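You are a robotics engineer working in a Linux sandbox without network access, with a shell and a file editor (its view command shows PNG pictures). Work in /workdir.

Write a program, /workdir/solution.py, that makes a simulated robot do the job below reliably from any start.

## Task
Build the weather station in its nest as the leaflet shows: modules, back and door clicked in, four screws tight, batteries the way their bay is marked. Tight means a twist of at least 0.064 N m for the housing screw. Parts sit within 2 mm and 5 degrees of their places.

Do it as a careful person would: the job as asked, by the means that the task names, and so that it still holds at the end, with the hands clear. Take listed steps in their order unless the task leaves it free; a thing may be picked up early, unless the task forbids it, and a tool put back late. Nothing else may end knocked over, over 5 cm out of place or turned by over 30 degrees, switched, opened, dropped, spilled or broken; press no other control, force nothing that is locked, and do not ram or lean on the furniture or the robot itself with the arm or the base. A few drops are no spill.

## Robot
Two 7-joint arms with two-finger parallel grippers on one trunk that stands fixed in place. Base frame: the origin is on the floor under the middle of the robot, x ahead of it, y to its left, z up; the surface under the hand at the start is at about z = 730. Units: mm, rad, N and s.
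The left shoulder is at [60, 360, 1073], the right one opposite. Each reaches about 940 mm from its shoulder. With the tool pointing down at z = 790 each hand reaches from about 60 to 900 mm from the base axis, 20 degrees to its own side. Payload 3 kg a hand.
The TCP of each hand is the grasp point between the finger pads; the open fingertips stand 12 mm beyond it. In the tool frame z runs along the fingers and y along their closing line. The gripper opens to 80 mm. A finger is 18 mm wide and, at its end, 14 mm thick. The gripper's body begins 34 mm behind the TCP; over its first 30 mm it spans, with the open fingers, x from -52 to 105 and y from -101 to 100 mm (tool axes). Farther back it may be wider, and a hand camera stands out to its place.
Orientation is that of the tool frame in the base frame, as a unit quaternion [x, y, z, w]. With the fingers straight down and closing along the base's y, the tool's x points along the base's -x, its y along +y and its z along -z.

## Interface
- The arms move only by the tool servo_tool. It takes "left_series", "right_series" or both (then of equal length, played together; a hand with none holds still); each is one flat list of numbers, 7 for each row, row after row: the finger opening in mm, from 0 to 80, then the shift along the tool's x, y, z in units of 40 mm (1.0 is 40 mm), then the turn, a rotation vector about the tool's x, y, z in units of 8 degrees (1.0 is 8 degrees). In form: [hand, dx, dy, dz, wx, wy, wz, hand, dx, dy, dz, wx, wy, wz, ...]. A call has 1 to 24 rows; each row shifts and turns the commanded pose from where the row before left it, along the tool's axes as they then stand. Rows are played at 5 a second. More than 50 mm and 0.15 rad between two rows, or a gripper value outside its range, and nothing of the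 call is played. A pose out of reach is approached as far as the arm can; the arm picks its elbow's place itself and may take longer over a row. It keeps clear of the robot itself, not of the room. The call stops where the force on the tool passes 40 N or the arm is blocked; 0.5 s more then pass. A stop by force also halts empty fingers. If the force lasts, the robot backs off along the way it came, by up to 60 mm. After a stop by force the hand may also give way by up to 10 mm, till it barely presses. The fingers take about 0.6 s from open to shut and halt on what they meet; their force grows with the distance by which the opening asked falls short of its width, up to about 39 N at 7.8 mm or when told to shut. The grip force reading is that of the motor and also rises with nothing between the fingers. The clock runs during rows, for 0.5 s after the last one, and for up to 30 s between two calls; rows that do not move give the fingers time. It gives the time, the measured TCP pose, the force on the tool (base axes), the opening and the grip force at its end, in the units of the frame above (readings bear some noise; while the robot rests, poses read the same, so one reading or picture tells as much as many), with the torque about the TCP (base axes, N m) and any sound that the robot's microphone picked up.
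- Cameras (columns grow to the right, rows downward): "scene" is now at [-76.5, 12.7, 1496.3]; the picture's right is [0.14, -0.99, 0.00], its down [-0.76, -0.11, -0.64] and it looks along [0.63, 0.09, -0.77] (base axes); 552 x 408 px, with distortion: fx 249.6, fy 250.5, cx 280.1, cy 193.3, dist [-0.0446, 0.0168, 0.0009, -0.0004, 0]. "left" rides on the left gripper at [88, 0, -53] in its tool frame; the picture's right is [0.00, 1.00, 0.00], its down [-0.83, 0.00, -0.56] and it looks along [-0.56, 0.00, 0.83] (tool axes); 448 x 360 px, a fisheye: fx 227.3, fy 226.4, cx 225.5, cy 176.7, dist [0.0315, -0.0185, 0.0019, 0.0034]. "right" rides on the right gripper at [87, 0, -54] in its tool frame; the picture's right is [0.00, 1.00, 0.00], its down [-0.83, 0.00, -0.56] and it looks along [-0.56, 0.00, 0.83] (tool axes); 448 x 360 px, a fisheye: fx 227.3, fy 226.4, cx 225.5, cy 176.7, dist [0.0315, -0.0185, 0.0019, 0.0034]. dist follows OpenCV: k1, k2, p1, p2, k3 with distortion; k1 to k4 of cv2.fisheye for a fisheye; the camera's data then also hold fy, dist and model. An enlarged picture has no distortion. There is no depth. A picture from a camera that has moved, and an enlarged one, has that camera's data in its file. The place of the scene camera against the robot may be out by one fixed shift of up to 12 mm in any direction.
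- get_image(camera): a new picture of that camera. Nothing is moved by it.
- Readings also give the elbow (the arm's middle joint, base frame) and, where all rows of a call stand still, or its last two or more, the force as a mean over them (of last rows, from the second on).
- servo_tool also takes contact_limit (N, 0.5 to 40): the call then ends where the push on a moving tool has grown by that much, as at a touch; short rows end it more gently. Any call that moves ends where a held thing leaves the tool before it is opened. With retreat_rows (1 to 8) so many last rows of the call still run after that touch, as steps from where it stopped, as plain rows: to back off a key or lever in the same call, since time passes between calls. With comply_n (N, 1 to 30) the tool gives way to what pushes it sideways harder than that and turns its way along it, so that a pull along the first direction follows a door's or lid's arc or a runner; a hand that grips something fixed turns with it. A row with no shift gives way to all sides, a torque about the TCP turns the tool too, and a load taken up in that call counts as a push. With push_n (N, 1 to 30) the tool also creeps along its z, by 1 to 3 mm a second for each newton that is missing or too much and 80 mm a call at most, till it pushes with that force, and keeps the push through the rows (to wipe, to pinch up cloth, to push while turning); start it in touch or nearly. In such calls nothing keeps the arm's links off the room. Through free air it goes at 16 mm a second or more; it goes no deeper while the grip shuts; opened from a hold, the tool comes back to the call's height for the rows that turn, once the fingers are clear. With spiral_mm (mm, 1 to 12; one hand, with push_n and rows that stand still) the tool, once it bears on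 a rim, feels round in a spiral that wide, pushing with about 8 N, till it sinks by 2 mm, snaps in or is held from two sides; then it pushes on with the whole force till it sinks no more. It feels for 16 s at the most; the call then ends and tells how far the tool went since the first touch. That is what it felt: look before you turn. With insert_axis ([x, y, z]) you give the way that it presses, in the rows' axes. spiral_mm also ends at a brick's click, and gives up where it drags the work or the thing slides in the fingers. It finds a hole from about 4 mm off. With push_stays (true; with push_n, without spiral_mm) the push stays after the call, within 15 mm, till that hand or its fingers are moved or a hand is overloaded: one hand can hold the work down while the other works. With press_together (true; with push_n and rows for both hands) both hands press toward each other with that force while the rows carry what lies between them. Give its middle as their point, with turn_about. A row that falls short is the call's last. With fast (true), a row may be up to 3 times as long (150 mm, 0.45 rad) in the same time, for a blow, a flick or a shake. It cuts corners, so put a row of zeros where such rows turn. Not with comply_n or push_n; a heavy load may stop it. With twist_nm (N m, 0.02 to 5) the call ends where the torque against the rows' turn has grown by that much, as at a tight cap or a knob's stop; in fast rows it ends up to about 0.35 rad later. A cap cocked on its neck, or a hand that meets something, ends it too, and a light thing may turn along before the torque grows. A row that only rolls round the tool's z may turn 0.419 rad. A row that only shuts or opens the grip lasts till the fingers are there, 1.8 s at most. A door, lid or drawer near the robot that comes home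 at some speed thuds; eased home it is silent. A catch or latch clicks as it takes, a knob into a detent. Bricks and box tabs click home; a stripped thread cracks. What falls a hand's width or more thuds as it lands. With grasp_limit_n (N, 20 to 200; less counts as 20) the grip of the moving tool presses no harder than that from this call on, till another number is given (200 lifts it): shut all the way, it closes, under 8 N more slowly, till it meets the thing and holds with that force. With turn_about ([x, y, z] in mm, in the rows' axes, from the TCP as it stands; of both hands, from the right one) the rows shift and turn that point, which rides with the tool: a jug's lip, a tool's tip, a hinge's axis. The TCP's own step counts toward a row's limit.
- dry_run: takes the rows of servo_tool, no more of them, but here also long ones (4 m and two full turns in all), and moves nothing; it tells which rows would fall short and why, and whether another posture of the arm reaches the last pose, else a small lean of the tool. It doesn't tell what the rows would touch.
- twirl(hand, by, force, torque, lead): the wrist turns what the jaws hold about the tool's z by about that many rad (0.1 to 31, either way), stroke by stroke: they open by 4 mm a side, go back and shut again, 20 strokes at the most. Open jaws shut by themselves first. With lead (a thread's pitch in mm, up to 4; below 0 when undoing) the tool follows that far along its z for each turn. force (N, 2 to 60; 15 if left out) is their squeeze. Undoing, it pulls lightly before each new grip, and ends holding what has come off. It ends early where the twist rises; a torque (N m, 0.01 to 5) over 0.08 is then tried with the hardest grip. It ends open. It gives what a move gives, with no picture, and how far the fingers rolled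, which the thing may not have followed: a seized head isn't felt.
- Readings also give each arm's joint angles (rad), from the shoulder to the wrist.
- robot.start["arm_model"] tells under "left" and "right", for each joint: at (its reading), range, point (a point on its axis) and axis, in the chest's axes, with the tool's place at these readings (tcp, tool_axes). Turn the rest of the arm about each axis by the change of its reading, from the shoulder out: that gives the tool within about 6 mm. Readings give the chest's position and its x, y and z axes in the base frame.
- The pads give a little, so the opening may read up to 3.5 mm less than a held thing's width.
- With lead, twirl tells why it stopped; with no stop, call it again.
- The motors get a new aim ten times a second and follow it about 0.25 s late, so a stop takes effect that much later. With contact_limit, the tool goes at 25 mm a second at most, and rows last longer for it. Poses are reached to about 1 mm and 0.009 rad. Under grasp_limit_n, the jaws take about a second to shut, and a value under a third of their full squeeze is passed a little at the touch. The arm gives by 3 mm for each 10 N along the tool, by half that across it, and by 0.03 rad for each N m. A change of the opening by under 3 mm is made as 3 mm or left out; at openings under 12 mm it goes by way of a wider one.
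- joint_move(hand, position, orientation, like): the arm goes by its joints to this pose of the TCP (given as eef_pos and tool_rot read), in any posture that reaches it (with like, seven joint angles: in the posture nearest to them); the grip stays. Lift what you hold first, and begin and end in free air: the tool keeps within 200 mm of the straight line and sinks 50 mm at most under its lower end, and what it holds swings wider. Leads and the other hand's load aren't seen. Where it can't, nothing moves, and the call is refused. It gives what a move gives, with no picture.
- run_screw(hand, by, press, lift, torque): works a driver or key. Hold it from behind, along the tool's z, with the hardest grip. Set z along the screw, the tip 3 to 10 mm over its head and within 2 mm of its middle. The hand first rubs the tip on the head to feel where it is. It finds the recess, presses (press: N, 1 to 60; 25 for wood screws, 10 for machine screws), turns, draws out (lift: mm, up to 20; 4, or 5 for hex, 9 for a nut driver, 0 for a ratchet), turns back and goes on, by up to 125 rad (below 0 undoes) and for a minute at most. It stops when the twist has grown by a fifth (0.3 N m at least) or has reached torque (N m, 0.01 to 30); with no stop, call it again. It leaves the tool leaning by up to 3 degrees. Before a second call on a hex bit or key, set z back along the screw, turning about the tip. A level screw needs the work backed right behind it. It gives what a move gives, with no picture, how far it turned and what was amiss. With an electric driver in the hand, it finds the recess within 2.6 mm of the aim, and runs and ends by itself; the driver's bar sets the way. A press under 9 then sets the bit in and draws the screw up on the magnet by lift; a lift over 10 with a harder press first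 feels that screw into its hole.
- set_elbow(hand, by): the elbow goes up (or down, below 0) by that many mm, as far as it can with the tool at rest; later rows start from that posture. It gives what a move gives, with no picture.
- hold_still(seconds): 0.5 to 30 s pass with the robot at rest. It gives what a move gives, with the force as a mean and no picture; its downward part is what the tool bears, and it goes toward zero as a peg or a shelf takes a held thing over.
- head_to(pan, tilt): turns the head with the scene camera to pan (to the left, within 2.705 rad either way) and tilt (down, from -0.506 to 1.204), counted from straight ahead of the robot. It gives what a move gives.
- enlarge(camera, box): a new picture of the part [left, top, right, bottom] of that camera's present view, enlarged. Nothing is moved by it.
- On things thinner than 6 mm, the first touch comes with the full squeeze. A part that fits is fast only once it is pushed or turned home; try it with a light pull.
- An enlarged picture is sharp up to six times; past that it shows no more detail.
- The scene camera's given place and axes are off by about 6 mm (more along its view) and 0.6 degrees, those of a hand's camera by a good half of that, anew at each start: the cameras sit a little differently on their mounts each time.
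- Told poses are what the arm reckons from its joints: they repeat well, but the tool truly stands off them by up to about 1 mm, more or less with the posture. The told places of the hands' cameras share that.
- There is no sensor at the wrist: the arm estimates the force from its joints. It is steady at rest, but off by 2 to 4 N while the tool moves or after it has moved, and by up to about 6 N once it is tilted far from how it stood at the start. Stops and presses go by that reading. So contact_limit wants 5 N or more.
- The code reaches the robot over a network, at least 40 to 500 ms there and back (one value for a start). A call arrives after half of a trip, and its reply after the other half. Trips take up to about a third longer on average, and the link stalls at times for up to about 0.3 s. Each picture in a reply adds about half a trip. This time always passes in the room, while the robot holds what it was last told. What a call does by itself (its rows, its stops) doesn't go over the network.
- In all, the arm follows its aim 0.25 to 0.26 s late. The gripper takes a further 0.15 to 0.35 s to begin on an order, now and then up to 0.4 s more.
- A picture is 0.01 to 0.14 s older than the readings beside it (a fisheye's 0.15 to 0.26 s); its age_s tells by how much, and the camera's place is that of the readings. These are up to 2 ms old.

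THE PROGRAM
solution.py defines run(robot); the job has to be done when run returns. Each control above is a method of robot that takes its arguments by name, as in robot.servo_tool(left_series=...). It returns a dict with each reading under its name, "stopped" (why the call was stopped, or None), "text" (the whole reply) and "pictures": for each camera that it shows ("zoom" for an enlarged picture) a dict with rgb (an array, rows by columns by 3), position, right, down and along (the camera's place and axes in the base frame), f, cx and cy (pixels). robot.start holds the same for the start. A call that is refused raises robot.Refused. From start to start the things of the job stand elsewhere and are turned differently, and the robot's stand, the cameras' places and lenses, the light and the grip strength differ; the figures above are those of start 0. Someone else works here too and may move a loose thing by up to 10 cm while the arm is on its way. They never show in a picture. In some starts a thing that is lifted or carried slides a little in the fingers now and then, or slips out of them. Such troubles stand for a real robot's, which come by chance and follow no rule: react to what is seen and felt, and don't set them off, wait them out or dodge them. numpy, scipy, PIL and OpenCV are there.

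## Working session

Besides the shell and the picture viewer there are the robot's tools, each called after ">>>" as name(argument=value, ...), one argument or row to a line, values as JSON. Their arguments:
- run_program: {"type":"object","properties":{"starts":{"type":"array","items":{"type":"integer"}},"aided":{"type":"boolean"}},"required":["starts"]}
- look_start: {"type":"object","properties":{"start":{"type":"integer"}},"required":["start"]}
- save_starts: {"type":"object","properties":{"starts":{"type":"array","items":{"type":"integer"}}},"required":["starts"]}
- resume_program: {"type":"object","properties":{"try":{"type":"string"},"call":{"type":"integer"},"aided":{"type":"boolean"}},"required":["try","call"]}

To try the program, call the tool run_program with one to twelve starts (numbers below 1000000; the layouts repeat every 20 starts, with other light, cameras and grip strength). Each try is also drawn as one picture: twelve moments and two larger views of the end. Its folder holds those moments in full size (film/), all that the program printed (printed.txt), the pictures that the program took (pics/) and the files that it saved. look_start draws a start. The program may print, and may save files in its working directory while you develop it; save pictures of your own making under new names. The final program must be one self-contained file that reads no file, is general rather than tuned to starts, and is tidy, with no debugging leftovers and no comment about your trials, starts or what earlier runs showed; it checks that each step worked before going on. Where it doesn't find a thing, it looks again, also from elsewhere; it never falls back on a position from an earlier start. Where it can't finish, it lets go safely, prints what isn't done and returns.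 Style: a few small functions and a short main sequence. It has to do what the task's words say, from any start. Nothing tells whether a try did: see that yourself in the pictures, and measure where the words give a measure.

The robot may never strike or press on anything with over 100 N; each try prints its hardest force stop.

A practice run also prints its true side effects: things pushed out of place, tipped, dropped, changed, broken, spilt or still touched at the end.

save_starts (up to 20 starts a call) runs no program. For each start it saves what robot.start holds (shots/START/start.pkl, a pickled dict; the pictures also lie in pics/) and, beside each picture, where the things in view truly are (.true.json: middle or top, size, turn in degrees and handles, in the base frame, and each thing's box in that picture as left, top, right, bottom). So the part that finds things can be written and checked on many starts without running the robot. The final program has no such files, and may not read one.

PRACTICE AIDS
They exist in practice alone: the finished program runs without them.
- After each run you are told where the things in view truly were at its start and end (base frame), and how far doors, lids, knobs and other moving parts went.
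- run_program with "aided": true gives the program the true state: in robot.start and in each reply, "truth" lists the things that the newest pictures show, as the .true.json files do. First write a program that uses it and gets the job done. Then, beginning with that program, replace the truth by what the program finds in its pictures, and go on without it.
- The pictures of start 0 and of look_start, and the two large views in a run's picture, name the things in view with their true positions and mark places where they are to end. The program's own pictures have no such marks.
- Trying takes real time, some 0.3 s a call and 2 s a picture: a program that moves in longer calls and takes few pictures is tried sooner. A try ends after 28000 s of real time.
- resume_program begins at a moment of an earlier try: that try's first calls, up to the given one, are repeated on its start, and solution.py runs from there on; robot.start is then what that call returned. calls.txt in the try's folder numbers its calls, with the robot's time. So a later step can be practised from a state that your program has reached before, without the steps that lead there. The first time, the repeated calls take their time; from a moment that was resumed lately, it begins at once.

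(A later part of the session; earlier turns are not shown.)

```bash
cd /workdir && cat src/d_*.py src/e_*.py
```

```text
# ------------------------------------------------- how each part is handled

@dataclass
class Grip:
    """Where the fingertips go on a part. It serves to "fit" it, to "pass" it on, or only to "shift" it."""
    role: str
    tips: np.ndarray
    width: float
    slack: float = 2.0

    @property
    def opening(self):
        return min(self.width + 14, 80)


def across(role, point, yaw, width, slack=2.0, frame=np.eye(4)):
    """A grip from above, with the hand either way round."""
    return [Grip(role, frame @ hand_at(point, yaw + flip), width, slack) for flip in (0, 180)]


def lying(along, tilt=90):
    """The level frame at this point of the axis of a part that lies with its top toward -y."""
    return at(z=along) @ turn(x=-tilt)


@dataclass
class Part:
    """entry and stop: how far over its seat the part begins to go in, and how far over it it is let go.

    spin: the smallest turn about its z that leaves it the same. rests: the ways it may lie on a level top."""
    name: str
    shape: list
    grips: list
    entry: float
    stop: float
    spin: int = 360
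    rests: tuple = (np.eye(4),)


glass = Part("display glass", GLASS, across("fit", (0, -4.7, 0.5), 90, 42.2), 13, 10)
backlight = Part("backlight", BACKLIGHT, across("fit", (0, -4.7, 0.5), 90, 42.2), 10, 7)
speaker = Part("speaker", SPEAKER, across("fit", (0, 0, 9.2), 0, 12.5), 5, 0, spin=30)
board = Part("main board", BOARD, across("fit", (0, 26, 3), 90, 17.2), 9, 0)
keys = Part("key block", KEYS, across("fit", (0, 0, 6), 90, 38.7) + across("shift", (0, 0, 2), 0, 11, 7),
            6, 0, spin=180)
radio = Part("radio module", RADIO, across("fit", (0, 0, 5), 90, 29) + across("shift", (0, 0, 2), 0, 17, 4), 6, 1)
pressure = Part("pressure module", PRESSURE,
                across("fit", (0, 0, 5.4), 90, 13.2)
                + across("pass", (0, 0, -5), -90, 13.2, frame=lying(-5.5))[:1]
                + across("shift", (0, 0, -5), 90, 13.2, 8, lying(4.6))
                + across("shift", (0, 0, -5), 0, 10, 8, lying(5.8)),
                6, 1, spin=90, rests=(np.eye(4), at(y=5, z=7) @ turn(x=90)))
back = Part("back", BACK, across("fit", (0, 10, 10), 90, 71), 6, 1.5)
screw = Part("screw", SCREW,
             across("fit", (0, 0, 11.8), 90, 6)
             + across("pass", (0, 0, -1.2), -90, 2, frame=lying(-2, 80))[:1]
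             + across("shift", (0, 0, -3), 90, 6, frame=lying(18, 80))
             + across("shift", (0, 0, -3), 0, 15, frame=lying(8, 80)),
             14, 4, spin=30, rests=(at(z=4), at(y=8, z=1.6) @ turn(x=80)))
battery = Part("battery", BATTERY,
               across("fit", (0, 0, -1.8), 90, 12.8, frame=lying(0))
               + across("shift", (0, 0, -3), 0, 49, 4, lying(0)),
               16, 11, rests=(at(z=7) @ turn(x=90),))
door = Part("battery door", DOOR, across("fit", (0, 0, 2.6), 90, 2), 4.5, 1.3, spin=180)
driver = Part("screwdriver", DRIVER,
              across("fit", (0, 0, 162.5), 90, 33.2) + across("pass", (0, 0, -12), -90, 28, frame=lying(126, 86.6))[:1],
              0, 0, spin=30, rests=(at(y=102, z=5) @ turn(x=86.6),))


@dataclass
class Base:
    """What a part is fitted to, and its pose in the station."""
    shape: list
    pose: np.ndarray


@dataclass
class Seat:
    """A part's pose on its base, and where the fingertips are when they have clicked it home."""
    part: Part
    base: Base
    pose: np.ndarray
    press: np.ndarray = None


IN_FRONT, ON_BOARD, IN_BACK = Base(FRONT, at()), Base(BOARD, at(0, -3.15, 12.2)), Base(BACK, at(z=11))
HOUSING_SEATS = [
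    Seat(glass, IN_FRONT, at(0, 15, 3.5)),
    Seat(backlight, IN_FRONT, at(0, 15, 6.5)),
    Seat(speaker, IN_FRONT, at(0, -96, 4)),
    Seat(board, IN_FRONT, ON_BOARD.pose),
    Seat(keys, ON_BOARD, at(0, 1, 1.6)),
    Seat(radio, ON_BOARD, at(0, -28, 1.6), hand_at((0, -28, 13.6), 90)),
    Seat(pressure, ON_BOARD, at(0, -55.9, 1.6), hand_at((0, -55.9, 13.6), 90)),
    Seat(back, IN_FRONT, IN_BACK.pose, hand_at((0, 20, 35), 90))]
SCREW_SEATS = [Seat(screw, IN_BACK, at(*hole, 12)) for hole in HOLES]
DOOR_SEAT = Seat(door, IN_BACK, at(0, 66.6, 21.7), hand_at((0, 66.6, 27.7), 0))
BAY_X, BAY_Y = (-9.1, 9.1), 66.5
# ------------------------------------------------- the robot

TIP = 12.0
TABLE = 730.0
MAT = TABLE + 8
CLEAR = TABLE + 63


def camera_of(picture):
    camera = at(*picture["position"])
    camera[:3, :3] = Rotation.from_matrix(np.c_[picture["right"], picture["down"], picture["along"]]).as_matrix()
    return camera


class Camera:
    """carrier gives the present pose of what the camera rides on."""

    def __init__(self, robot, name, carrier):
        self.robot, self.name, self.carrier = robot, name, carrier
        self.lens = robot.get_image(camera=name)["pictures"][name]
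        self.mount, self.correction = inv(carrier()) @ camera_of(self.lens), np.eye(4)

    def look(self, points, margin):
        """An enlarged view of these points, and of margin mm round them."""
        seen = apply(inv(self.carrier() @ self.mount @ self.correction), np.atleast_2d(points))
        distance = norm(seen, axis=1, keepdims=True)
        if self.lens.get("model") == "fisheye":
            rays = seen[:, :2] / norm(seen[:, :2], axis=1, keepdims=True) * np.arccos(seen[:, 2:] / distance)
        else:
            rays = seen[:, :2] / seen[:, 2:]
        centre, size = np.array([self.lens["cx"], self.lens["cy"]]), np.array(self.lens["rgb"].shape[1::-1])
        low = np.clip(centre + self.lens["f"] * (rays - margin / distance).min(0), 0, size - 40)
        high = np.clip(centre + self.lens["f"] * (rays + margin / distance).max(0), low + 40, size)
        picture = self.robot.enlarge(camera=self.name, box=[int(v) for v in (*low, *high)])["pictures"]["zoom"]
        return View(tones(picture["rgb"]), camera_of(picture) @ self.correction, picture["f"],
                    (picture["cx"], picture["cy"]))


@dataclass
class Load:
    """A held part, and its pose in the tool frame."""
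    part: Part
    grip: Grip
    pose: np.ndarray

    @property
    def slip(self):
        """Where the fingertips ought to be on the part, seen from where they are."""
        return at(z=-TIP) @ self.pose @ self.grip.tips

    def corners(self):
        return apply(self.pose, corners_of(self.part.shape))


class Arm:
    def __init__(self, cell, name, side):
        self.cell, self.name, self.side = cell, name, side
        self.shoulder = np.array([60, 360 * side, 1073])
        self.home = hand_at((380, 520 * side, 950), -30 * side)
        self.camera = Camera(cell.robot, name, lambda: self.pose)
        self.jaws, self.load = min(self.width, 80), None

    @property
    def pose(self):
        pose = at(*self.cell.reply[self.name + "_eef_pos"])
        pose[:3, :3] = Rotation.from_quat(self.cell.reply[self.name + "_tool_rot"]).as_matrix()
        return pose

    @property
    def width(self):
        return self.cell.reply[self.name + "_opening"]

    @property
    def other(self):
        return self.cell.arms[self.side > 0]

    def bearing(self, tool):
        dx, dy, _ = tool[:3, 3] - self.shoulder
        return np.degrees(np.arctan2(dy, dx))

    def easy_yaw(self, tool):
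        """The yaw in the middle of the wrist's range, with the tool at this place."""
        return self.bearing(tool) - 45 * self.side

    def twist(self, tool):
        return abs(wrap(yaw_of(tool) - self.easy_yaw(tool)))

    def stretch(self, tool):
        """How far the arm's wrist is from its shoulder."""
        wrist = apply(tool, [0, 0, -207]) - self.shoulder
        along = wrist @ tool[:3, 2]
        return np.hypot(along, norm(wrist - along * tool[:3, 2]) - 88)

    def outline(self):
        """Corners of the fingertips, and of the gripper's body."""
        return np.vstack([prism("", rect(18, self.jaws + 28), TIP).corners, prism("", rect(157, 202, 26), -34).corners])

    def reaches(self, tool):
        """Whether the tool gets there, with its body over the mat and clear of the leaflet that leans behind it."""
        x, _, z = apply(tool, self.outline()).T
        behind = x - self.cell.station[0, 3] - 0.78 * (z - TABLE)
        return self.stretch(tool) < 712 and behind.max() < 195 and z[4:].min() > MAT + 8

    def within_reach(self, tool):
        inward = (self.shoulder - tool[:3, 3]) * [1, 1, 0]
        return next(near for near in (at(*inward * share) @ tool for share in np.arange(0, 1, 0.01))
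                    if self.reaches(near))

    def overhang(self, tool):
        """How far the hand, turned like this, and its load hang below the TCP."""
        corners = np.vstack([self.outline(), self.load.corners()]) if self.load else self.outline()
        return -(corners @ tool[2, :3]).min()

    def clear_height(self, tool):
        return CLEAR + self.overhang(tool)

    def play(self, rows, **options):
        series = [float(value) for row in rows for value in (self.jaws, *row)]
        return self.cell.call("servo_tool", **{self.name + "_series": series}, **options)

    def move(self, *goals, unwind=False):
        """Goes through these poses in straight lines; with unwind, to the last one the wrist's easy way round."""
        def station(pose, yaw_near):
            lean, yaw = lean_and_yaw(pose @ DOWN)
            return np.r_[pose[:3, 3], lean[:2], wrap(yaw, yaw_near)]

        roll = np.degrees(self.cell.reply[self.name + "_joint angles"][6])
        path = [station(self.pose, self.bearing(self.pose) + self.side * roll)]
        for goal in goals:
            end = station(goal, path[-1][5])
            if unwind and abs(end[5] - self.easy_yaw(goal)) > 186:
                end = station(goal, self.easy_yaw(goal))
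            way = end - path[-1]
            rows = int(max(norm(way[:3]) / 45, (norm(way[3:5]) + abs(way[5])) / 8.3)) + 1
            path += list(np.linspace(path[-1], end, rows + 1)[1:])
        poses = [at(*p[:3]) @ turn(*p[3:5]) @ turn(z=p[5]) @ DOWN for p in path]
        steps = [inv(a) @ b for a, b in zip(poses, poses[1:])]
        rows = [np.r_[step[:3, 3] / 40, rotvec(step) / 8] for step in steps] + [np.zeros(6)]
        for k in range(0, len(rows), 24):
            if stopped := self.play(rows[k:k + 24])["stopped"]:
                raise Trouble(f"the {self.name} hand was stopped: {stopped}")

    def is_at(self, goal):
        error = inv(goal) @ self.pose
        return norm(error[:3, 3]) < 4 and norm(rotvec(error)) < 2

    def go(self, *goals, unwind=False):
        """Moves, and makes sure that the hand arrives."""
        self.move(*goals, unwind=unwind)
        for _ in range(2):
            if not self.is_at(goals[-1]):
                self.move(goals[-1])
        if not self.is_at(goals[-1]):
            raise Trouble(f"the {self.name} hand fell short of its aim")

    def rise(self):
        if (missing := self.clear_height(self.pose) - self.pose[2, 3]) > 5:
            self.go(at(z=missing) @ self.pose)

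    def travel(self, goal):
        """Goes to a pose over the top of the work; far turns are made away from the leaflet."""
        if goal is not self.home and not self.other.load:
            self.other.park()
        self.rise()
        start, level = self.pose, max(self.clear_height(self.pose), self.clear_height(goal), goal[2, 3])
        path = [at(z=max(level - start[2, 3], 0)) @ start, at(z=level - goal[2, 3]) @ goal]
        if norm(rotvec(inv(start) @ goal)) > 10 or self.twist(goal) > 150:
            path[1:1] = [at(x=min(self.cell.station[0, 3] + 100 - pose[0, 3], 0)) @ pose for pose in path]
        path.append(goal)
        self.go(*[b for a, b in zip([start] + path, path[:-1]) if not np.allclose(a, b)], goal, unwind=True)

    def park(self):
        if not self.is_at(self.home):
            self.travel(self.home)

    def lower(self, goal, start, up=UP):
        """Goes in short steps from start mm before the goal to it; gives how far before it the hand was held up."""
        self.go(at(*up * start) @ goal)
        for height in np.linspace(start, 0, int(start / 3.5) + 2)[1:]:
            self.move(at(*up * height) @ goal)
            left = (self.pose - goal)[:3, 3] @ up
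            if left > height + 2:
                break
        if left > height + 1:
            self.move(at(*up * (left - height)) @ self.pose)
        return left

    def grip(self, jaws):
        self.jaws = jaws
        self.play([np.zeros(6)])

    def holds(self):
        return bool(self.load) and self.width > max(self.load.grip.width - 4, 0.6)

    def close_on(self, part, grip, pose):
        """Shuts the fingers, which centre the part and square it up, and notes how it then lies in them."""
        self.grip(0)
        slip = Load(part, grip, inv(self.pose) @ pose).slip
        self.load = Load(part, grip, at(slip[0, 3], 0, slip[2, 3] + TIP) @ turn(y=rotvec(slip)[1]) @ inv(grip.tips))
        if not self.holds() or self.width > grip.width + 4:
            self.release()
            raise Trouble(f"the {part.name} was not gripped")

    def release(self):
        self.load = None
        self.grip(min(self.width + 10, 80))

    def look(self, points, margin):
        view = self.camera.look(points, margin)
        view.hide(fingers(self.width), self.pose)
        return view

    def check_load(self):
        """Looks at how the part really lies in the fingers."""
        part = self.load.part
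        if not self.holds():
            raise Trouble(f"the {part.name} has slipped out")
        view = self.look(apply(self.pose, self.load.corners()), 10)
        view.camera = inv(self.pose) @ view.camera
        self.load.pose = fit([view], part.shape, self.load.pose, np.array([0.4, 0.2, 1.2, 0.4, 2, 0.6]))[0]


class Cell:
    """The robot, and what it knows of the workplace."""

    def __init__(self, robot):
        self.robot, self.clicks = robot, 0
        self.station = at(570, 0, TABLE + 15)
        self.seated, self.blocked, self.last_seen = [], [], {}
        self.call("head_to", pan=0, tilt=0.8)
        self.head = Camera(robot, "scene", at)
        self.arms = [Arm(self, "left", 1), Arm(self, "right", -1)]

    def call(self, tool, **arguments):
        self.reply = getattr(self.robot, tool)(**arguments)
        self.clicks += "snap" in self.reply["text"]
        return self.reply

    def park(self):
        for arm in sorted(self.arms, key=lambda arm: -arm.pose[2, 3]):
            arm.park()
```

```bash
cd /workdir && cat src/f_*.py src/g_*.py src/h_*.py
```

```text
# ------------------------------------------------- finding things

def square(middle, half):
    return np.array([(*corner, 0) for corner in rect(2 * half, 2 * half)]) + middle


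def middle_of(shape, pose):
    return apply(pose, extent(shape)[0])


def hover(arm, point, yaw, extra=0.0, aside=np.eye(4)):
    """Brings the hand over a point, or as near to that as it gets."""
    tool = hand_at((*point[:2], 0), yaw) @ aside
    arm.travel(arm.within_reach(at(z=arm.clear_height(tool) + extra) @ tool))


def get_bearings(cell):
    """Finds the station, and corrects each camera by how it shows the station and the hand's own fingers."""
    cell.park()
    view = cell.head.look(square(cell.station[:3, 3], 330), 0)
    seen = cell.station = best_match([view], NEST, [cell.station @ turn(z=yaw) for yaw in range(-40, 41, 4)], 220)
    for arm in cell.arms:
        nest_views, pad_views = [], []
        for yaw, extra in ((0, 150), (0, 20), (-90, 20), (-180, 20)):
            hover(arm, cell.station[:3, 3], yaw * arm.side, extra)
            nest_views.append(arm.look(apply(cell.station, corners_of(NEST)), 15 + extra / 3))
        arm.grip(0)
        for y in (-60, 60):
            hover(arm, apply(cell.station, (-10, y, 0)), 0)
            pad_views.append(arm.camera.look(apply(arm.pose, (0, 0, 2)), 22))
            pad_views[-1].camera = DOWN @ inv(arm.pose) @ pad_views[-1].camera
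        arm.grip(50)
        arm.camera.correction, cell.station = calibrate(nest_views, pad_views, cell.station)
    cell.head.correction = at(*(cell.station - seen)[:3, 3] @ cell.head.mount[:3, :3])


def matches(cell, view, part, spot, reach):
    """Where round the spot the view seems to show a loose part of this kind, the likeliest first."""
    for other, pose in cell.seated:
        if other is part:
            view.hide(part.shape, cell.station @ pose)
    yaws = range(0, 360, 4 if extent(part.shape)[1] > 45 else 10)
    found = [match for rest in part.rests for match in
             search(view, part.shape, [at(*spot[:2], MAT) @ turn(z=yaw) @ rest for yaw in yaws], reach)]
    return sorted(found, key=lambda match: -match[0])


def likely_spots(cell, part):
    """Where the part was last, then where the head's camera seems to show it, then all over the bench."""
    if part.name in cell.last_seen:
        yield cell.last_seen.pop(part.name)
    cell.park()
    tiles = [apply(cell.station, (x, y, -7)) for y in (0, -220, 220, -440, 440) for x in (-110, 110)]
    radius = extent(part.shape)[1]
    seen = [match for tile in tiles
            for match in matches(cell, cell.head.look(square(tile, 115 + radius), 0), part, tile, 115)]
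    for _, pose in sorted(seen, key=lambda match: -match[0])[:3]:
        yield middle_of(part.shape, pose)
    yield from tiles


def close_views(arm, shape, pose, yaw):
    """Two views of a thing, or of each end of a long one, with the hand turned as it will work there."""
    corners, (middle, radius) = corners_of(shape), extent(shape)
    length = np.eye(3)[np.ptp(corners, axis=0).argmax()] * (np.ptp(corners, axis=0).max() / 2 - 25)
    views = []
    for spot in apply(pose, [middle - length, middle + length] if radius > 45 else [middle]):
        for extra, aside in ((20, at(-55, 25)), (0, at())):
            hover(arm, spot, yaw, extra, aside)
            views.append(arm.look(spot, 48))
    return views


def identify(arm, part, guess, eye):
    """Fits a part that was seen from the eye, which may lie higher, lower or aslant; gives pose and quality."""
    middle = middle_of(part.shape, guess)
    views = close_views(arm, part.shape, guess, arm.bearing(at(*middle)))
    sight = (middle - eye) / (middle - eye)[2]
    best = guess, 0.0
    for tilt, dz in itertools.product(((0, 0), (14, 0), (-14, 0), (0, 14), (0, -14)), (0, -8, 8)):
        trial = at(*middle + dz * sight) @ turn(*tilt) @ at(*-middle) @ guess
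        fitted = fit(views, part.shape, trial, np.array([5, 5, 3, 3, 3, 8]))
        if fitted[1] > best[1] + 0.08:
            best = fitted
        if best[1] > 0.65:
            break
    return best


def find(cell, part):
    """The pose of a loose part, and a view of what lies round it."""
    for spot in likely_spots(cell, part):
        arm = min(cell.arms, key=lambda arm: norm(spot - arm.shoulder))
        hover(arm, spot, arm.bearing(at(*spot)), 90)
        view = arm.look(square(spot, 115 + extent(part.shape)[1]), 0)
        for score, guess in matches(cell, view, part, spot, 115)[:2]:
            if score > 0.18:
                pose, quality = identify(arm, part, guess, view.camera[:3, 3])
                if quality > 0.4:
                    cell.last_seen[part.name] = middle_of(part.shape, pose)
                    view.hide(part.shape, pose)
                    return pose, view
    raise Lost(f"no {part.name} is to be found")


def locate(arm, seat, yaw):
    """Measures the seat's base from where the hand will work; gives the seat's pose and the views."""
    cell, base = arm.cell, seat.base
    guess = cell.station @ base.pose
    shape, pose = (base.shape, guess) if extent(seat.part.shape)[1] > 45 else (seat.part.shape, guess @ seat.pose)
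    views = close_views(arm, shape, pose, yaw)
    pose, quality = fit(views, base.shape, guess, np.array([3, 3, 1.5, 0.2, 0.2, 1]))
    if quality < 0.25:
        raise Trouble("the station is not where it was")
    cell.station = pose @ inv(base.pose)
    return pose @ seat.pose, views
# ------------------------------------------------- handling things

@dataclass
class Way:
    """A way to pick a part up; placer is the arm that will then fit it, if it needn't be shifted first."""
    part: Part
    pose: np.ndarray
    grip: Grip
    arm: Arm
    pitch: float
    placer: Arm = None

    @property
    def tool(self):
        tips = self.pose @ self.grip.tips
        corner = 9 * abs(np.sin(np.radians(self.pitch)))
        return at(z=corner) @ hand_at(tips[:3, 3], yaw_of(tips)) @ turn(y=self.pitch) @ at(z=-TIP)

    @property
    def last_grip(self):
        return self.grip if self.grip.role == "fit" else self.part.grips[0]


def placing_tool(arm, part, held, goal):
    """The tool's pose that brings a part held like this to the goal, the easiest way round."""
    turns = (0, 180) if part.spin <= 180 else (0,)
    return min((goal @ turn(z=yaw) @ inv(held) for yaw in turns), key=arm.twist)


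def planned_tool(arm, way, goal):
    return placing_tool(arm, way.part, at(z=TIP) @ inv(way.last_grip.tips), goal)


def ways_to_take(cell, part, pose, goal):
    for grip, spin, arm in itertools.product(part.grips, range(0, 360, part.spin), cell.arms):
        upright = -(pose @ turn(z=spin) @ grip.tips)[2, 2]
        ways = [Way(part, pose @ turn(z=spin), grip, arm, pitch) for pitch in (0, 10, -10, 20, -20, 30, -30)]
        way = upright > 0.9 and next((way for way in ways if arm.reaches(way.tool)), None)
        if way:
            placer = {"fit": arm, "pass": arm.other}.get(grip.role)
            if placer and not way.pitch and upright > 0.99 and placer.reaches(planned_tool(placer, way, goal)):
                way.placer = placer
            yield way


def effort(way, view, goals):
    """Lower for ways that lead straight to the goals, with room for the fingers and an easy wrist."""
    tool, placer = way.tool, way.placer
    under = [(x, side * (way.grip.opening / 2 + y), TIP) for x in (-9, -4, 0, 4, 9) for side in (-1, 1)
             for y in range(-4, 15, 2)]
    crowding = 1 - share_of(view, apply(tool, under), "mat", "wood")
    failures = sum(norm((tool - other)[:3, 3]) < 6 and abs(tool[:3, 1] @ other[:3, 1]) > 0.95
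                   for other in way.arm.cell.blocked)
    cost = 8 * crowding + 3 * failures + abs(way.pitch) / 20 + (way.arm.twist(tool) / 180) ** 4
    if not placer:
        return cost + 2 + way.arm.stretch(tool) / 1000
    ends = [planned_tool(placer, way, goal) for goal in goals]
    return (cost + (placer.twist(ends[0]) / 180) ** 4 + max(map(placer.stretch, [tool, *ends])) / 1000
            + 0.5 * np.mean([not placer.reaches(end) for end in ends]))


def choose(cell, part, goals):
    """Finds a part and a way to bring it to the first goal; if it lies badly, it is shifted to a free spot first."""
    for _ in range(3):
        pose, view = find(cell, part)
        ways = list(ways_to_take(cell, part, pose, goals[0]))
        if not ways:
            raise Lost(f"the {part.name} lies where no hand can take it")
        way = min(ways, key=lambda way: effort(way, view, goals))
        if way.placer:
            return way
        spots = free_spots(cell, part, pose)
        take(way)
        set_down(way.arm, spots)
    raise Trouble(f"the {part.name} can't be brought to lie well")


def take(way):
    """Measures the part anew from where the hand will grip it, and lifts it."""
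    arm, part = way.arm, way.part
    arm.grip(way.grip.opening)
    views = close_views(arm, part.shape, way.pose, yaw_of(way.tool))
    way.pose, quality = fit(views, part.shape, way.pose, np.array([3, 3, 2, 1.5, 1.5, 4]))
    if quality < 0.3:
        raise Trouble(f"the {part.name} is no longer where it was")
    arm.travel(at(z=arm.clear_height(way.tool) - way.tool[2, 3]) @ way.tool)
    arm.cell.blocked.append(way.tool)
    if arm.lower(way.tool, np.ptp(apply(way.pose, corners_of(part.shape))[:, 2]) + 10) > way.grip.slack:
        raise Trouble(f"the fingers have no room at the {part.name}")
    arm.close_on(part, way.grip, way.pose)
    arm.cell.blocked.pop()
    arm.rise()
    arm.check_load()


def free_spots(cell, part, pose=None):
    """Spots of bare mat, each with the room that there is round it."""
    cell.park()
    view = cell.head.look(apply(cell.station, [(x, y, -7) for x in (-190, 150) for y in (-420, 420)]), 60)
    if pose is not None:
        view.hide(part.shape, pose)
    radius = extent(part.shape)[1] + 35
    near = np.array([(x, y, 0) for x, y in itertools.product(np.linspace(-radius, radius, 41), repeat=2)
                     if np.hypot(x, y) < radius])
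    spots = [apply(cell.station, (x, y, -7)) for x in range(-150, 101, 25) for y in range(-375, 376, 25)]
    return [(spot, share_of(view, spot + near, "mat")) for spot in spots]


def set_down(arm, spots):
    """Lays the load on the freest spot that both hands reach."""
    def cost(choice):
        stretch = max(hand.stretch(hand_at(choice[0] + 15 * UP, 0)) for hand in arm.cell.arms)
        return -choice[1] + max(stretch - 660, 0) / 1000

    spot = min(spots, key=cost)[0]
    tool = hand_at(spot, arm.easy_yaw(at(*spot))) @ turn(y=np.clip(-rotvec(arm.load.slip)[1], -18, 18))
    lay(arm, at(z=arm.overhang(tool)) @ tool)


def lay(arm, tool):
    """Lowers the load till it lies, about where the tool has this pose, and lets go."""
    arm.travel(at(z=arm.clear_height(tool) - tool[2, 3]) @ tool)
    arm.lower(at(z=-2) @ tool, 14)
    arm.cell.last_seen[arm.load.part.name] = middle_of(arm.load.part.shape, arm.pose @ arm.load.pose)
    arm.release()
    arm.rise()


def hand_over(giver, grip):
    """The part is held upright between the arms: one hand has it from its own side, the other from above."""
    taker, part = giver.other, giver.load.part
    level_arm, level_grip = (taker, grip) if grip.role == "pass" else (giver, giver.load.grip)
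    meeting = at(450, 0, 930 - level_grip.tips[2, 3]) @ turn(z=90 - 90 * level_arm.side)
    giver.travel(meeting @ inv(giver.load.pose))
    giver.move(meeting @ inv(giver.load.pose))
    pose = giver.pose @ giver.load.pose
    tool = pose @ grip.tips @ at(z=-TIP)
    taker.grip(grip.opening)
    taker.travel(tool @ at(z=-60))
    try:
        if taker.lower(tool, 20, -tool[:3, 2]) > grip.slack:
            raise Trouble(f"the fingers have no room at the {part.name}")
        taker.close_on(part, grip, pose)
        giver.release()
    finally:
        empty = giver if taker.load else taker
        empty.go(empty.pose @ at(x=8))
        empty.go(empty.pose @ at(z=-60))
        empty.park()


def fetch(way):
    take(way)
    if way.placer is not way.arm:
        hand_over(way.arm, way.last_grip)


def bring_over(arm, goal):
    """Carries the load over its goal; gives the tool's pose that puts it there."""
    part = arm.load.part
    tool = placing_tool(arm, part, arm.load.pose, goal)
    arm.travel(at(z=arm.clear_height(tool) - tool[2, 3]) @ tool)
    arm.check_load()
    slip = arm.load.slip
    if abs(slip[0, 3]) > 5 or abs(slip[2, 3]) > 3 or norm(rotvec(slip)) > 7:
        raise Trouble(f"the {part.name} has slid in the fingers")
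    return placing_tool(arm, part, arm.load.pose, goal)


def insert(arm, goal):
    """Lowers the load into its seat, feeling round for it where it is held up, and lets go."""
    part, tool = arm.load.part, bring_over(arm, goal)
    bottom, start = at(z=part.stop - 1.5) @ tool, part.entry - part.stop + 10
    tried = []
    for x, y in [(0, 0)] + [spot for radius in (0.8, 1.5) for spot in disc(radius)[::4]]:
        left = arm.lower(at(x, y) @ bottom, start)
        tried.append((left + np.hypot(x, y) / 2, x, y))
        if left < max(3, 1.5 + (part.entry - part.stop) / 2):
            break
    else:
        arm.lower(at(*min(tried)[1:]) @ bottom, start)
    arm.release()


def click_home(arm, tips):
    """Presses with the shut fingers, harder by steps, till a catch is heard."""
    tool = min((tips @ turn(z=yaw) @ at(z=-TIP) for yaw in (0, 180)), key=arm.twist)
    arm.rise()
    arm.grip(0)
    arm.travel(at(z=arm.clear_height(tool) - tool[2, 3]) @ tool)
    arm.lower(tool, 12)
    before = arm.cell.clicks
    for force in (12, 20, 28):
        if arm.cell.clicks == before:
            arm.play([np.zeros(6)] * 6, push_n=force)


def thread(arm, goal):
    """Turns a screw in with the fingers till it sits."""
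    for _ in range(6):
        arm.lower(hand_at(goal[:3, 3] + (12.8 + TIP) * UP, yaw_of(arm.pose)), 2)
        if arm.cell.call("twirl", hand=arm.name, by=16, force=20, torque=0.04, lead=0.7)["stopped"]:
            break
    arm.jaws = arm.width


def is_seated(arm, seat, yaw):
    arm.rise()
    arm.grip(50)
    goal, views = locate(arm, seat, yaw)
    pose, quality = fit(views, seat.part.shape, goal, np.array([2, 2, 1.5, 1, 1, 2]))
    shift = middle_of(seat.part.shape, pose) - middle_of(seat.part.shape, goal)
    return quality > 0.25 and norm(shift) < 2 and norm(rotvec(inv(goal) @ pose)) < 4
# ------------------------------------------------- the job

def free_hands(cell):
    """Lifts the hands from the work, and lays down whatever they hold."""
    for arm in cell.arms:
        if arm.load and not arm.holds():
            arm.cell.last_seen[arm.load.part.name] = arm.pose[:3, 3]
            arm.release()
        arm.rise()
    for arm in cell.arms:
        if arm.load:
            set_down(arm, free_spots(cell, arm.load.part))


def persist(cell, step, *arguments):
    """Does a step, and begins it anew when something goes wrong."""
    for _ in range(8):
        try:
            return step(cell, *arguments)
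        except Trouble as trouble:
            print(f"Trying again: {trouble}.")
            free_hands(cell)
    raise Lost("it went wrong again and again")


def mount(cell, seat):
    part, goal = seat.part, cell.station @ seat.base.pose @ seat.pose
    way = choose(cell, part, [goal])
    arm, yaw = way.placer, yaw_of(planned_tool(way.placer, way, goal))
    goal = locate(arm, seat, yaw)[0]
    fetch(way)
    clicks = cell.clicks
    insert(arm, goal)
    cell.last_seen[part.name] = goal[:3, 3]
    if part is screw:
        thread(arm, goal)
    if seat.press is not None and cell.clicks == clicks:
        click_home(arm, goal @ inv(seat.pose) @ seat.press)
    if not is_seated(arm, seat, yaw) or (seat.press is not None and cell.clicks == clicks):
        raise Trouble(f"the {part.name} is not home")
    cell.seated.append((part, seat.base.pose @ seat.pose))
    del cell.last_seen[part.name]


def tighten(cell, loose):
    """Tightens the loose screws that one hand reaches, and lays the driver back where it lay."""
    def over(seat):
        return cell.station @ seat.base.pose @ seat.pose @ at(z=16 + 5)

    way = choose(cell, driver, [over(seat) for seat in loose])
    arm = way.placer
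    fetch(way)
    for seat in [seat for seat in loose if arm.reaches(planned_tool(arm, way, over(seat)))]:
        for _ in range(4):
            locate(arm, seat, yaw_of(planned_tool(arm, way, over(seat))))
            arm.lower(bring_over(arm, over(seat)), 3)
            stopped = cell.call("run_screw", hand=arm.name, by=10, press=10, lift=4, torque=0.08)["stopped"]
            arm.rise()
            if "twist" in str(stopped):
                loose[:] = [other for other in loose if other is not seat]
                break
    arm.check_load()
    hand_over(arm, way.grip)
    lay(way.arm, way.pose @ inv(way.arm.load.pose))


def battery_seats(cell):
    """Reads the bay's marks: the plus end of each cell goes where its picture is copper."""
    bay = cell.station @ IN_BACK.pose @ at(0, BAY_Y, 7)
    arm = min(cell.arms, key=lambda arm: arm.stretch(bay @ DOWN))
    hover(arm, bay[:3, 3], -90 * arm.side, 40, at(x=-75))
    view = arm.look(bay[:3, 3], 40)
    seats = []
    for x in BAY_X:
        ends = [apply(bay, [(x + dx, end * y, 0) for dx in range(-4, 5) for y in range(8, 20)]) for end in (-1, 1)]
        copper = [np.nanmean(view.sample(view.project(end)[None])[..., 2]) for end in ends]
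        if not abs(copper[0] - copper[1]) > 0.1:
            raise Trouble("the marks in the bay can't be read")
        pose = at(x, BAY_Y, 14.5) @ turn(z=180 * np.argmax(copper)) @ turn(x=90)
        seats.append(Seat(battery, IN_BACK, pose, hand_at((x - 2 * np.sign(x), BAY_Y, 21.5), 0)))
    return seats


def fit_housing(cell):
    for seat in HOUSING_SEATS:
        persist(cell, mount, seat)


def fit_screws(cell):
    for seat in SCREW_SEATS:
        persist(cell, mount, seat)
    loose = list(SCREW_SEATS)
    for _ in range(3):
        if loose:
            persist(cell, tighten, loose)
    if loose:
        raise Lost(f"{len(loose)} screws are not tight")


def fit_batteries(cell):
    for seat in persist(cell, battery_seats) + [DOOR_SEAT]:
        persist(cell, mount, seat)


def run(robot):
    cell = Cell(robot)
    stages = [("finding the station", get_bearings), ("the inner parts and the back", fit_housing),
              ("the screws", fit_screws), ("the batteries and the door", fit_batteries)]
    try:
        while stages:
            stages[0][1](cell)
            stages.pop(0)
        print("The weather station is built.")
    except (Trouble, Lost, robot.Refused) as reason:
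        print(f"Stopped, because {reason}. Not done: {'; '.join(name for name, _ in stages)}.")
    try:
        free_hands(cell)
        cell.park()
    except (Trouble, robot.Refused) as reason:
        print(f"The hands are not parked, because {reason}.")
```

```bash
cd /workdir && cat dev/shim.py dev/refine.py dev/v.py dev/ims.py dev/lg.sh build.py; ls runs | tail -30; ls runs/045_start0 | head -20
```

```text
# ================= development shim (not part of the final program) =================
import time as _time, pickle as _pickle, traceback as _tb
np.set_printoptions(precision=1, suppress=True, linewidth=200)
_S = dict(n=0, t=0.0, truth=[], log=None, cell=None, k=0)
_NAMES = {id(v): k for k, v in globals().items() if k in
          'FRONT NEST GLASS BACKLIGHT SPEAKER BOARD PRESSURE RADIO KEYS BACK SCREW BATTERY DOOR DRIVER PADS'.split()}
_TRUE = dict(FRONT='front housing', NEST='front housing', GLASS='display glass', BACKLIGHT='backlight panel', SPEAKER='speaker', BOARD='main board', PRESSURE='pressure module',
             RADIO='radio module', KEYS='key block', BACK='back housing', SCREW='housing screw', BATTERY='copper battery', DOOR='battery door', DRIVER='screwdriver', PADS='--')
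def _log(*a):
    if _S['log'] is None: _S['log'] = open('log.txt', 'w')
    _S['log'].write('#%d %.0fs ' % (_S['n'], _S['t']) + ' '.join(str(x) for x in a) + '\n'); _S['log'].flush()
def _ps(T):
    l, y = lean_and_yaw(T); return '%s lean%s yaw%.1f' % (T[:3, 3], l[:2], y)
def _ts(T):
    l, y = lean_and_yaw(T @ DOWN); return '%s lean%s yaw%.0f' % (T[:3, 3], l[:2], y)
class _Robot:
    def __init__(s, r): s.r, s.Refused, s.start = r, r.Refused, r.start
    def __getattr__(s, name):
        def f(**k):
            _S['n'] += 1
            rep = getattr(s.r, name)(**k)
            _S['t'] = rep.get('time', _S['t'])
            if rep.get('truth') and rep.get('pictures'): _S['truth'] = rep['truth']
            extra = [l for l in rep['text'].split('\n') if not l.startswith(('left_', 'right_', 'time', 'chest', 'head'))]
            if name not in ('enlarge', 'get_image') and (name != 'servo_tool' or 'push_n' in k or any('joints allow' not in l for l in extra)):
                h = k.get('hand') or ('left' if 'left_series' in k else 'right')
                _log('   ', name, h, k.get('push_n', ''), rep.get(h + '_eef_pos'), 'F', rep.get(h + '_contact_force'), ' | '.join(extra)[:300])
            return rep
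        return f
def _rgb(view):
    L, a, b = np.moveaxis(np.nan_to_num(view.image, nan=-1), -1, 0); rg = L + b / 3
    return np.clip((np.exp(np.dstack([rg - b, rg - a / 2, rg + a / 2])) - .1) * 255, 0, 255).astype(np.uint8)
def _overlay(views, shape, pose, tag):
    ims = []
    for view in views:
        im = (255 * (_rgb(view) / 255.) ** .7).astype(np.uint8)
        for u in view.project(apply(pose, outline_points(view, shape, pose)[0])): cv2.circle(im, tuple(np.int32(u * 16)), 8, (0, 0, 255), -1, cv2.LINE_AA, 4)
        for u in find_edges(view, shape, pose, .8).found: cv2.circle(im, tuple(np.int32(u * 16)), 6, (0, 255, 0), -1, cv2.LINE_AA, 4)
        ims.append(cv2.resize(im, (int(im.shape[1] * 448 / im.shape[0]), 448)))
    cv2.imwrite('f%04d_%s.jpg' % (_S['n'], tag), np.hstack(ims), [cv2.IMWRITE_JPEG_QUALITY, 85])
def _truth(name, point):
    c = [t for t in _S['truth'] if _TRUE[name] in t['name'] and 'rest' not in t['name']]
    if not c: return ''
    t = min(c, key=lambda t: norm(np.array(t['centre']) - point))
    return 'TRUE d=%s yaw%s tilt%s' % (point - t['centre'], t['yaw'], t['tilt'])
def _wrap(name, post, owner=None):
    old = getattr(owner, name) if owner else globals()[name]
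    def new(*a, **k):
        r = old(*a, **k)
        try: post(r, *a, **k)
        except Exception: _log('shim error', _tb.format_exc()[-300:])
        return r
    if owner: setattr(owner, name, new)
    else: globals()[name] = new
import sys as _sys
def _keep(who, name, views, guess, r, more=None):
    with open('keep.pkl', 'ab') as f: _pickle.dump(dict(n=_S['n'], k=_S['k'], who=who, name=name, views=[dict(v.info, camera=v.camera) for v in views], guess=guess, result=r, more=more, truth=_S['truth']), f)
def _looked(v, cam, points, margin): v.info = dict(n=_S['n'], cam=cam.name, tool=cam.carrier(), corr=cam.correction, w=_S['cell'].reply.get(cam.name + '_opening'))
_wrap('look', _looked, Camera)
_wrap('call', lambda r, cell, *a, **k: _S.update(cell=cell), Cell)
def _fit(r, views, shape, guess, freedom, **k):
    who = _sys._getframe(2).f_code.co_name; name = _NAMES[id(shape)]
    if who == 'identify': _S['views'] = views; _log('      try q%.2f' % r[1], _ps(r[0])); return
    m = middle_of(shape, r[0]); d = m - middle_of(shape, guess)
    if who == 'check_load':
        _log('  fit', who, name, 'q%.2f' % r[1], 'moved', d, rotvec(r[0] @ inv(guess)))
    else: _log('  fit', who, name, 'q%.2f' % r[1], 'moved', d, rotvec(r[0] @ inv(guess)), _ps(r[0]), _truth(name, m))
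    _overlay(views, shape, r[0], who + '_' + name)
    _keep(who, name, views, guess, r, freedom)
_wrap('fit', _fit)
def _ident(r, arm, part, guess, eye):
    name = _NAMES[id(part.shape)]; _keep('identify', name, _S['views'], guess, r, eye)
    _log('  identify', arm.name, name, 'q%.2f' % r[1], _ps(r[0]), _truth(name, middle_of(part.shape, r[0]))); _overlay(_S['views'], part.shape, r[0], 'identify_' + name)
_wrap('identify', _ident)
def _matches(r, cell, view, part, spot, reach):
    _keep('matches', _NAMES[id(part.shape)], [view], spot, r[:5])
    s = ' '.join('%.2f%s' % (sc, middle_of(part.shape, T)[:2].round()) for sc, T in r[:4])
    if _sys._getframe(2).f_code.co_name == 'find': _log('  hand matches', s)
    elif r and r[0][0] > .25: _log('     head matches', s)
_wrap('matches', _matches)
def _cal(r, nest, pads, st):
    _log('calibrate', r[0][:3, 3], rotvec(r[0]).round(2).tolist(), _ps(r[1]), _truth('NEST', apply(r[1], (0, 0, 16))))
    _keep('calibrate', 'NEST', nest + pads, st, r)
    _overlay(nest, NEST, r[1], 'cal'); _overlay(pads, PADS, DOWN, 'pads')
_wrap('calibrate', _cal)
_wrap('lower', lambda r, arm, goal, start, up=UP: _log('  lower', arm.name, 'left %.1f' % r, 'err', (arm.pose - goal)[:3, 3], rotvec(arm.pose @ inv(goal)), _ts(arm.pose), 'F', arm.cell.reply[arm.name + '_contact_force']), Arm)
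_wrap('close_on', lambda r, arm, part, grip, pose: _log('  gripped', arm.name, part.name, grip.role, 'w', arm.width, 'slip', arm.load.slip[:3, 3], rotvec(arm.load.slip)), Arm)
_wrap('check_load', lambda r, arm: _log('    slip', arm.load.slip[:3, 3], rotvec(arm.load.slip), 'w', arm.width, _truth(_NAMES[id(arm.load.part.shape)], middle_of(arm.load.part.shape, arm.pose @ arm.load.pose))), Arm)
_take, _mount, _Cell, _run, _persist = take, mount, Cell, run, persist
def take(way):
    _log(' TAKE', way.part.name, way.grip.role, way.arm.name, 'pitch', way.pitch, 'placer', way.placer and way.placer.name, 'twist %.0f stretch %.0f' % (way.arm.twist(way.tool), way.arm.stretch(way.tool)))
    return _take(way)
def mount(cell, seat):
    k = _S['k']
    if k < SKIP:
        cell.seated.append((seat.part, seat.base.pose @ seat.pose)); _S['k'] += 1; return
    if k >= STOP: raise Lost('dev stop')
    _log('MOUNT', k, seat.part.name, 'state', repr([cell.station.round(6).tolist(), cell.head.correction.round(6).tolist()] + [a.camera.correction.round(6).tolist() for a in cell.arms]))
    _mount(cell, seat); _S['k'] += 1
_seated = is_seated
def is_seated(*a):
    r = _seated(*a); _log('  SEATED', r); return r or KEEP
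_print = print
def print(*a):
    _log('PRINT', *a); _print('#%d k%d' % (_S['n'], _S['k']), *a)
if STATE:
    def get_bearings(cell):
        cell.station, cell.head.correction, cell.arms[0].camera.correction, cell.arms[1].camera.correction = map(np.array, STATE)
def run(robot):
    t = _time.time()
    try: _run(_Robot(robot))
    except Exception: print(_tb.format_exc()[-900:])
    print('real %.0f s, cpu %.0f s, sim %.0f s' % (_time.time() - t, _time.process_time(), _S['t']))
from v import *
def bary(shape,pts):
    """each point as a mix of two corners of a solid"""
    C=np.vstack([s.corners for s in shape]); I=[];J=[];o=0
    for s in shape:
        n=len(s.corners); i,j=np.triu_indices(n,1); I+=list(i+o);J+=list(j+o);o+=n
    I,J=np.array(I),np.array(J); A,B=C[I],C[J]; d=B-A; L=(d*d).sum(1)+1e-9
    out=[]
    for p in pts:
        t=np.clip(((p-A)*d).sum(1)/L,0,1); e=norm(A+t[:,None]*d-p,axis=1)+1e-6*np.sqrt(L); k=e.argmin(); out.append((I[k],J[k],t[k]))
    out=np.array(out).reshape(-1,3); return out[:,0].astype(int),out[:,1].astype(int),out[:,2:]
def step(make,dims,sig,items,reach,dims0):
    """items: (list of (edges, key, fn(x)->(pose,camera)), n, freedom). make(dims)->{key:shape}"""
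    names=list(dims); S=make(dims); C={k:np.vstack([s.corners for s in v]) for k,v in S.items()}
    dC=[{k:(np.vstack([s.corners for s in v])-C[k])/.01 for k,v in make({**dims,n:dims[n]+.01}).items()} for n in names]
    H=np.diag([1/sig.get(n,1.)**2 for n in names]); g=H@np.array([dims[n]-dims0[n] for n in names]); rs=[]
    for obs,fr in items:
        n=len(fr); Jx=[];Jd=[];R=[]
        for e,key,fn in obs:
            if len(e.points)<3: continue
            r=e.misfit(*fn(np.zeros(n))); w=1/np.sqrt(1+(4*r/reach)**2)**2/.15*np.sqrt(12/max(len(r),50)); rs.append(r)
            Jx.append(np.stack([(e.misfit(*fn(np.eye(n)[i]*.01))-r)/.01 for i in range(n)],1)*w[:,None])
            i,j,t=bary(S[key],e.points); P=e.points; col=[]
            for d in dC:
                e.points=P+.01*(d[key][i]*(1-t)+d[key][j]*t); col.append((e.misfit(*fn(np.zeros(n)))-r)/.01)
            e.points=P; Jd.append(np.stack(col,1)*w[:,None]); R.append(r*w)
        if not R: continue
        Jx,Jd,R=np.vstack(Jx),np.vstack(Jd),np.hstack(R)
        A=inv(Jx.T@Jx+np.diag(1/np.array(fr,float)**2)); B=Jd.T@Jx
        H+=Jd.T@Jd-B@A@B.T; g+=Jd.T@R-B@A@Jx.T@R
    d=-np.linalg.solve(H,g); sd=np.sqrt(np.diag(inv(H)))
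    return {n:dims[n]+x for n,x in zip(names,d)},dict(zip(names,sd)),np.median(abs(np.hstack(rs)))
import sys; sys.path.insert(0,'/workdir/dev')
from data import *
for f in ('a_poses','b_shapes','c_vision'): exec(compile(open(f'/workdir/src/{f}.py').read(),f,'exec'))
np.set_printoptions(precision=2,suppress=True,linewidth=170)
def rgb_of(view):
    L,a,b=np.moveaxis(np.nan_to_num(view.image,nan=-1),-1,0); rg=L+b/3
    return np.clip((np.exp(np.dstack([rg-b,rg-a/2,rg+a/2]))-.1)*255,0,255).astype(np.uint8)
def overlay(view,shape,pose,reach=.8,size=448,gamma=.7,text=''):
    im=(255*(rgb_of(view)/255.)**gamma).astype(np.uint8); k=size/im.shape[0]; im=cv2.resize(im,None,fx=k,fy=k,interpolation=cv2.INTER_CUBIC)
    pts=outline_points(view,shape,pose)[0]
    for u in view.project(apply(pose,pts)): cv2.circle(im,tuple(np.int32(((u+.5)*k-.5)*16)),10,(0,0,255),-1,cv2.LINE_AA,4)
    e=find_edges(view,shape,pose,reach)
    for u in e.found: cv2.circle(im,tuple(np.int32(((u+.5)*k-.5)*16)),8,(0,255,0),-1,cv2.LINE_AA,4)
    cv2.putText(im,text,(3,14),0,.45,(0,0,0),3); cv2.putText(im,text,(3,14),0,.45,(255,255,255),1)
    return im
def sheet(ims,cols,out='/workdir/dev/m.png'):
    h=max(i.shape[0] for i in ims); w=max(i.shape[1] for i in ims)
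    ims=[np.pad(i,((0,h-i.shape[0]),(0,w-i.shape[1]),(0,0))) for i in ims]
    ims+= [ims[0]*0]*(-len(ims)%cols)
    cv2.imwrite(out,np.vstack([np.hstack(ims[i:i+cols]) for i in range(0,len(ims),cols)]))
def mk(e,D=np.eye(4),hide=True):
    v=view_of(e['pic'],camera_of(e['pic'])@D)
    if hide: v.hide(fingers(e['w']),e['pose'])
    return v
def padview(e):
    return view_of(e['pic'],inv(e['pose'])@camera_of(e['pic']))
import cv2,sys,glob,numpy as np
run=sys.argv[1]; I=[]
for p in sys.argv[2:]:
    if p.startswith('s='): sc=float(p[2:]); continue
    for f in sorted(glob.glob(f'/workdir/runs/{run}/'+(p if '.' in p else f'f{int(p):04d}_*.jpg'))): I.append(cv2.imread(f)); print(f.split('/')[-1])
W=1792; rows=[[]]
for i in I:
    if sum(j.shape[1] for j in rows[-1])+i.shape[1]>W and rows[-1]: rows.append([])
    rows[-1].append(i)
R=[]
for r in rows:
    h=max(i.shape[0] for i in r); R.append(np.hstack([np.pad(i,((0,h-i.shape[0]),(0,0),(0,0))) for i in r]))
w=max(i.shape[1] for i in R); im=np.vstack([np.pad(i,((0,0),(0,w-i.shape[1]),(0,0))) for i in R])
sc=globals().get('sc',.75); cv2.imwrite('/workdir/dev/m.png',cv2.resize(im,None,fx=sc,fy=sc,interpolation=cv2.INTER_AREA))
#!/bin/bash
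# lg.sh RUN FROM TO : log lines between two call numbers
grep -v "try q\|head matches" /workdir/runs/$1/log.txt | sed 's/ state .*//' | awk -v a=${2:-0} -v b=${3:-99999} '{n=substr($1,2)+0; if(n>=a&&n<=b)print}' | cut -c1-${4:-200}
"""build.py [dev [key=value ...]]"""
import glob, sys
text = "\n\n".join(open(f).read().rstrip("\n") + "\n" for f in sorted(glob.glob("/workdir/src/*.py")))
if len(sys.argv) > 1:
    o = dict(SKIP=0, STOP=99, KEEP=0, STATE=None, FROM=None, EXTRA=None)
    o.update(a.split("=", 1) for a in sys.argv[2:])
    if o["FROM"]:
        line = [l for l in open(f"/workdir/runs/{o['FROM']}/log.txt") if f" MOUNT {o['SKIP']} " in l][0]
        o["STATE"] = line.split(" state ")[1].strip(); print("resume at call", line.split()[0])
    text += "\n" + "".join(f"{k} = {o[k]}\n" for k in ("SKIP", "STOP", "KEEP", "STATE")) + open("/workdir/dev/shim.py").read()
    if o["EXTRA"]: text += open(o["EXTRA"]).read()
open("/workdir/solution.py", "w").write(text)
compile(text, "solution.py", "exec"); print(len(text.splitlines()), "lines")
024_start5
024_start6
024_start8
025_start0
026_start0
027_start0
028_start0
029_start0
030_start0
031_start0
032_start0
033_start0
034_start0
035_start0
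036_start0
037_start0
038_start0
039_start0
040_start0
041_start4
042_start0
043_start0
044_start0
044_start4
045_start0
045_start13
045_start21
045_start4
045_start6
045_start8
calls.txt
film
film.png
keep.pkl
log.txt
pics
printed.txt
solution.py
```

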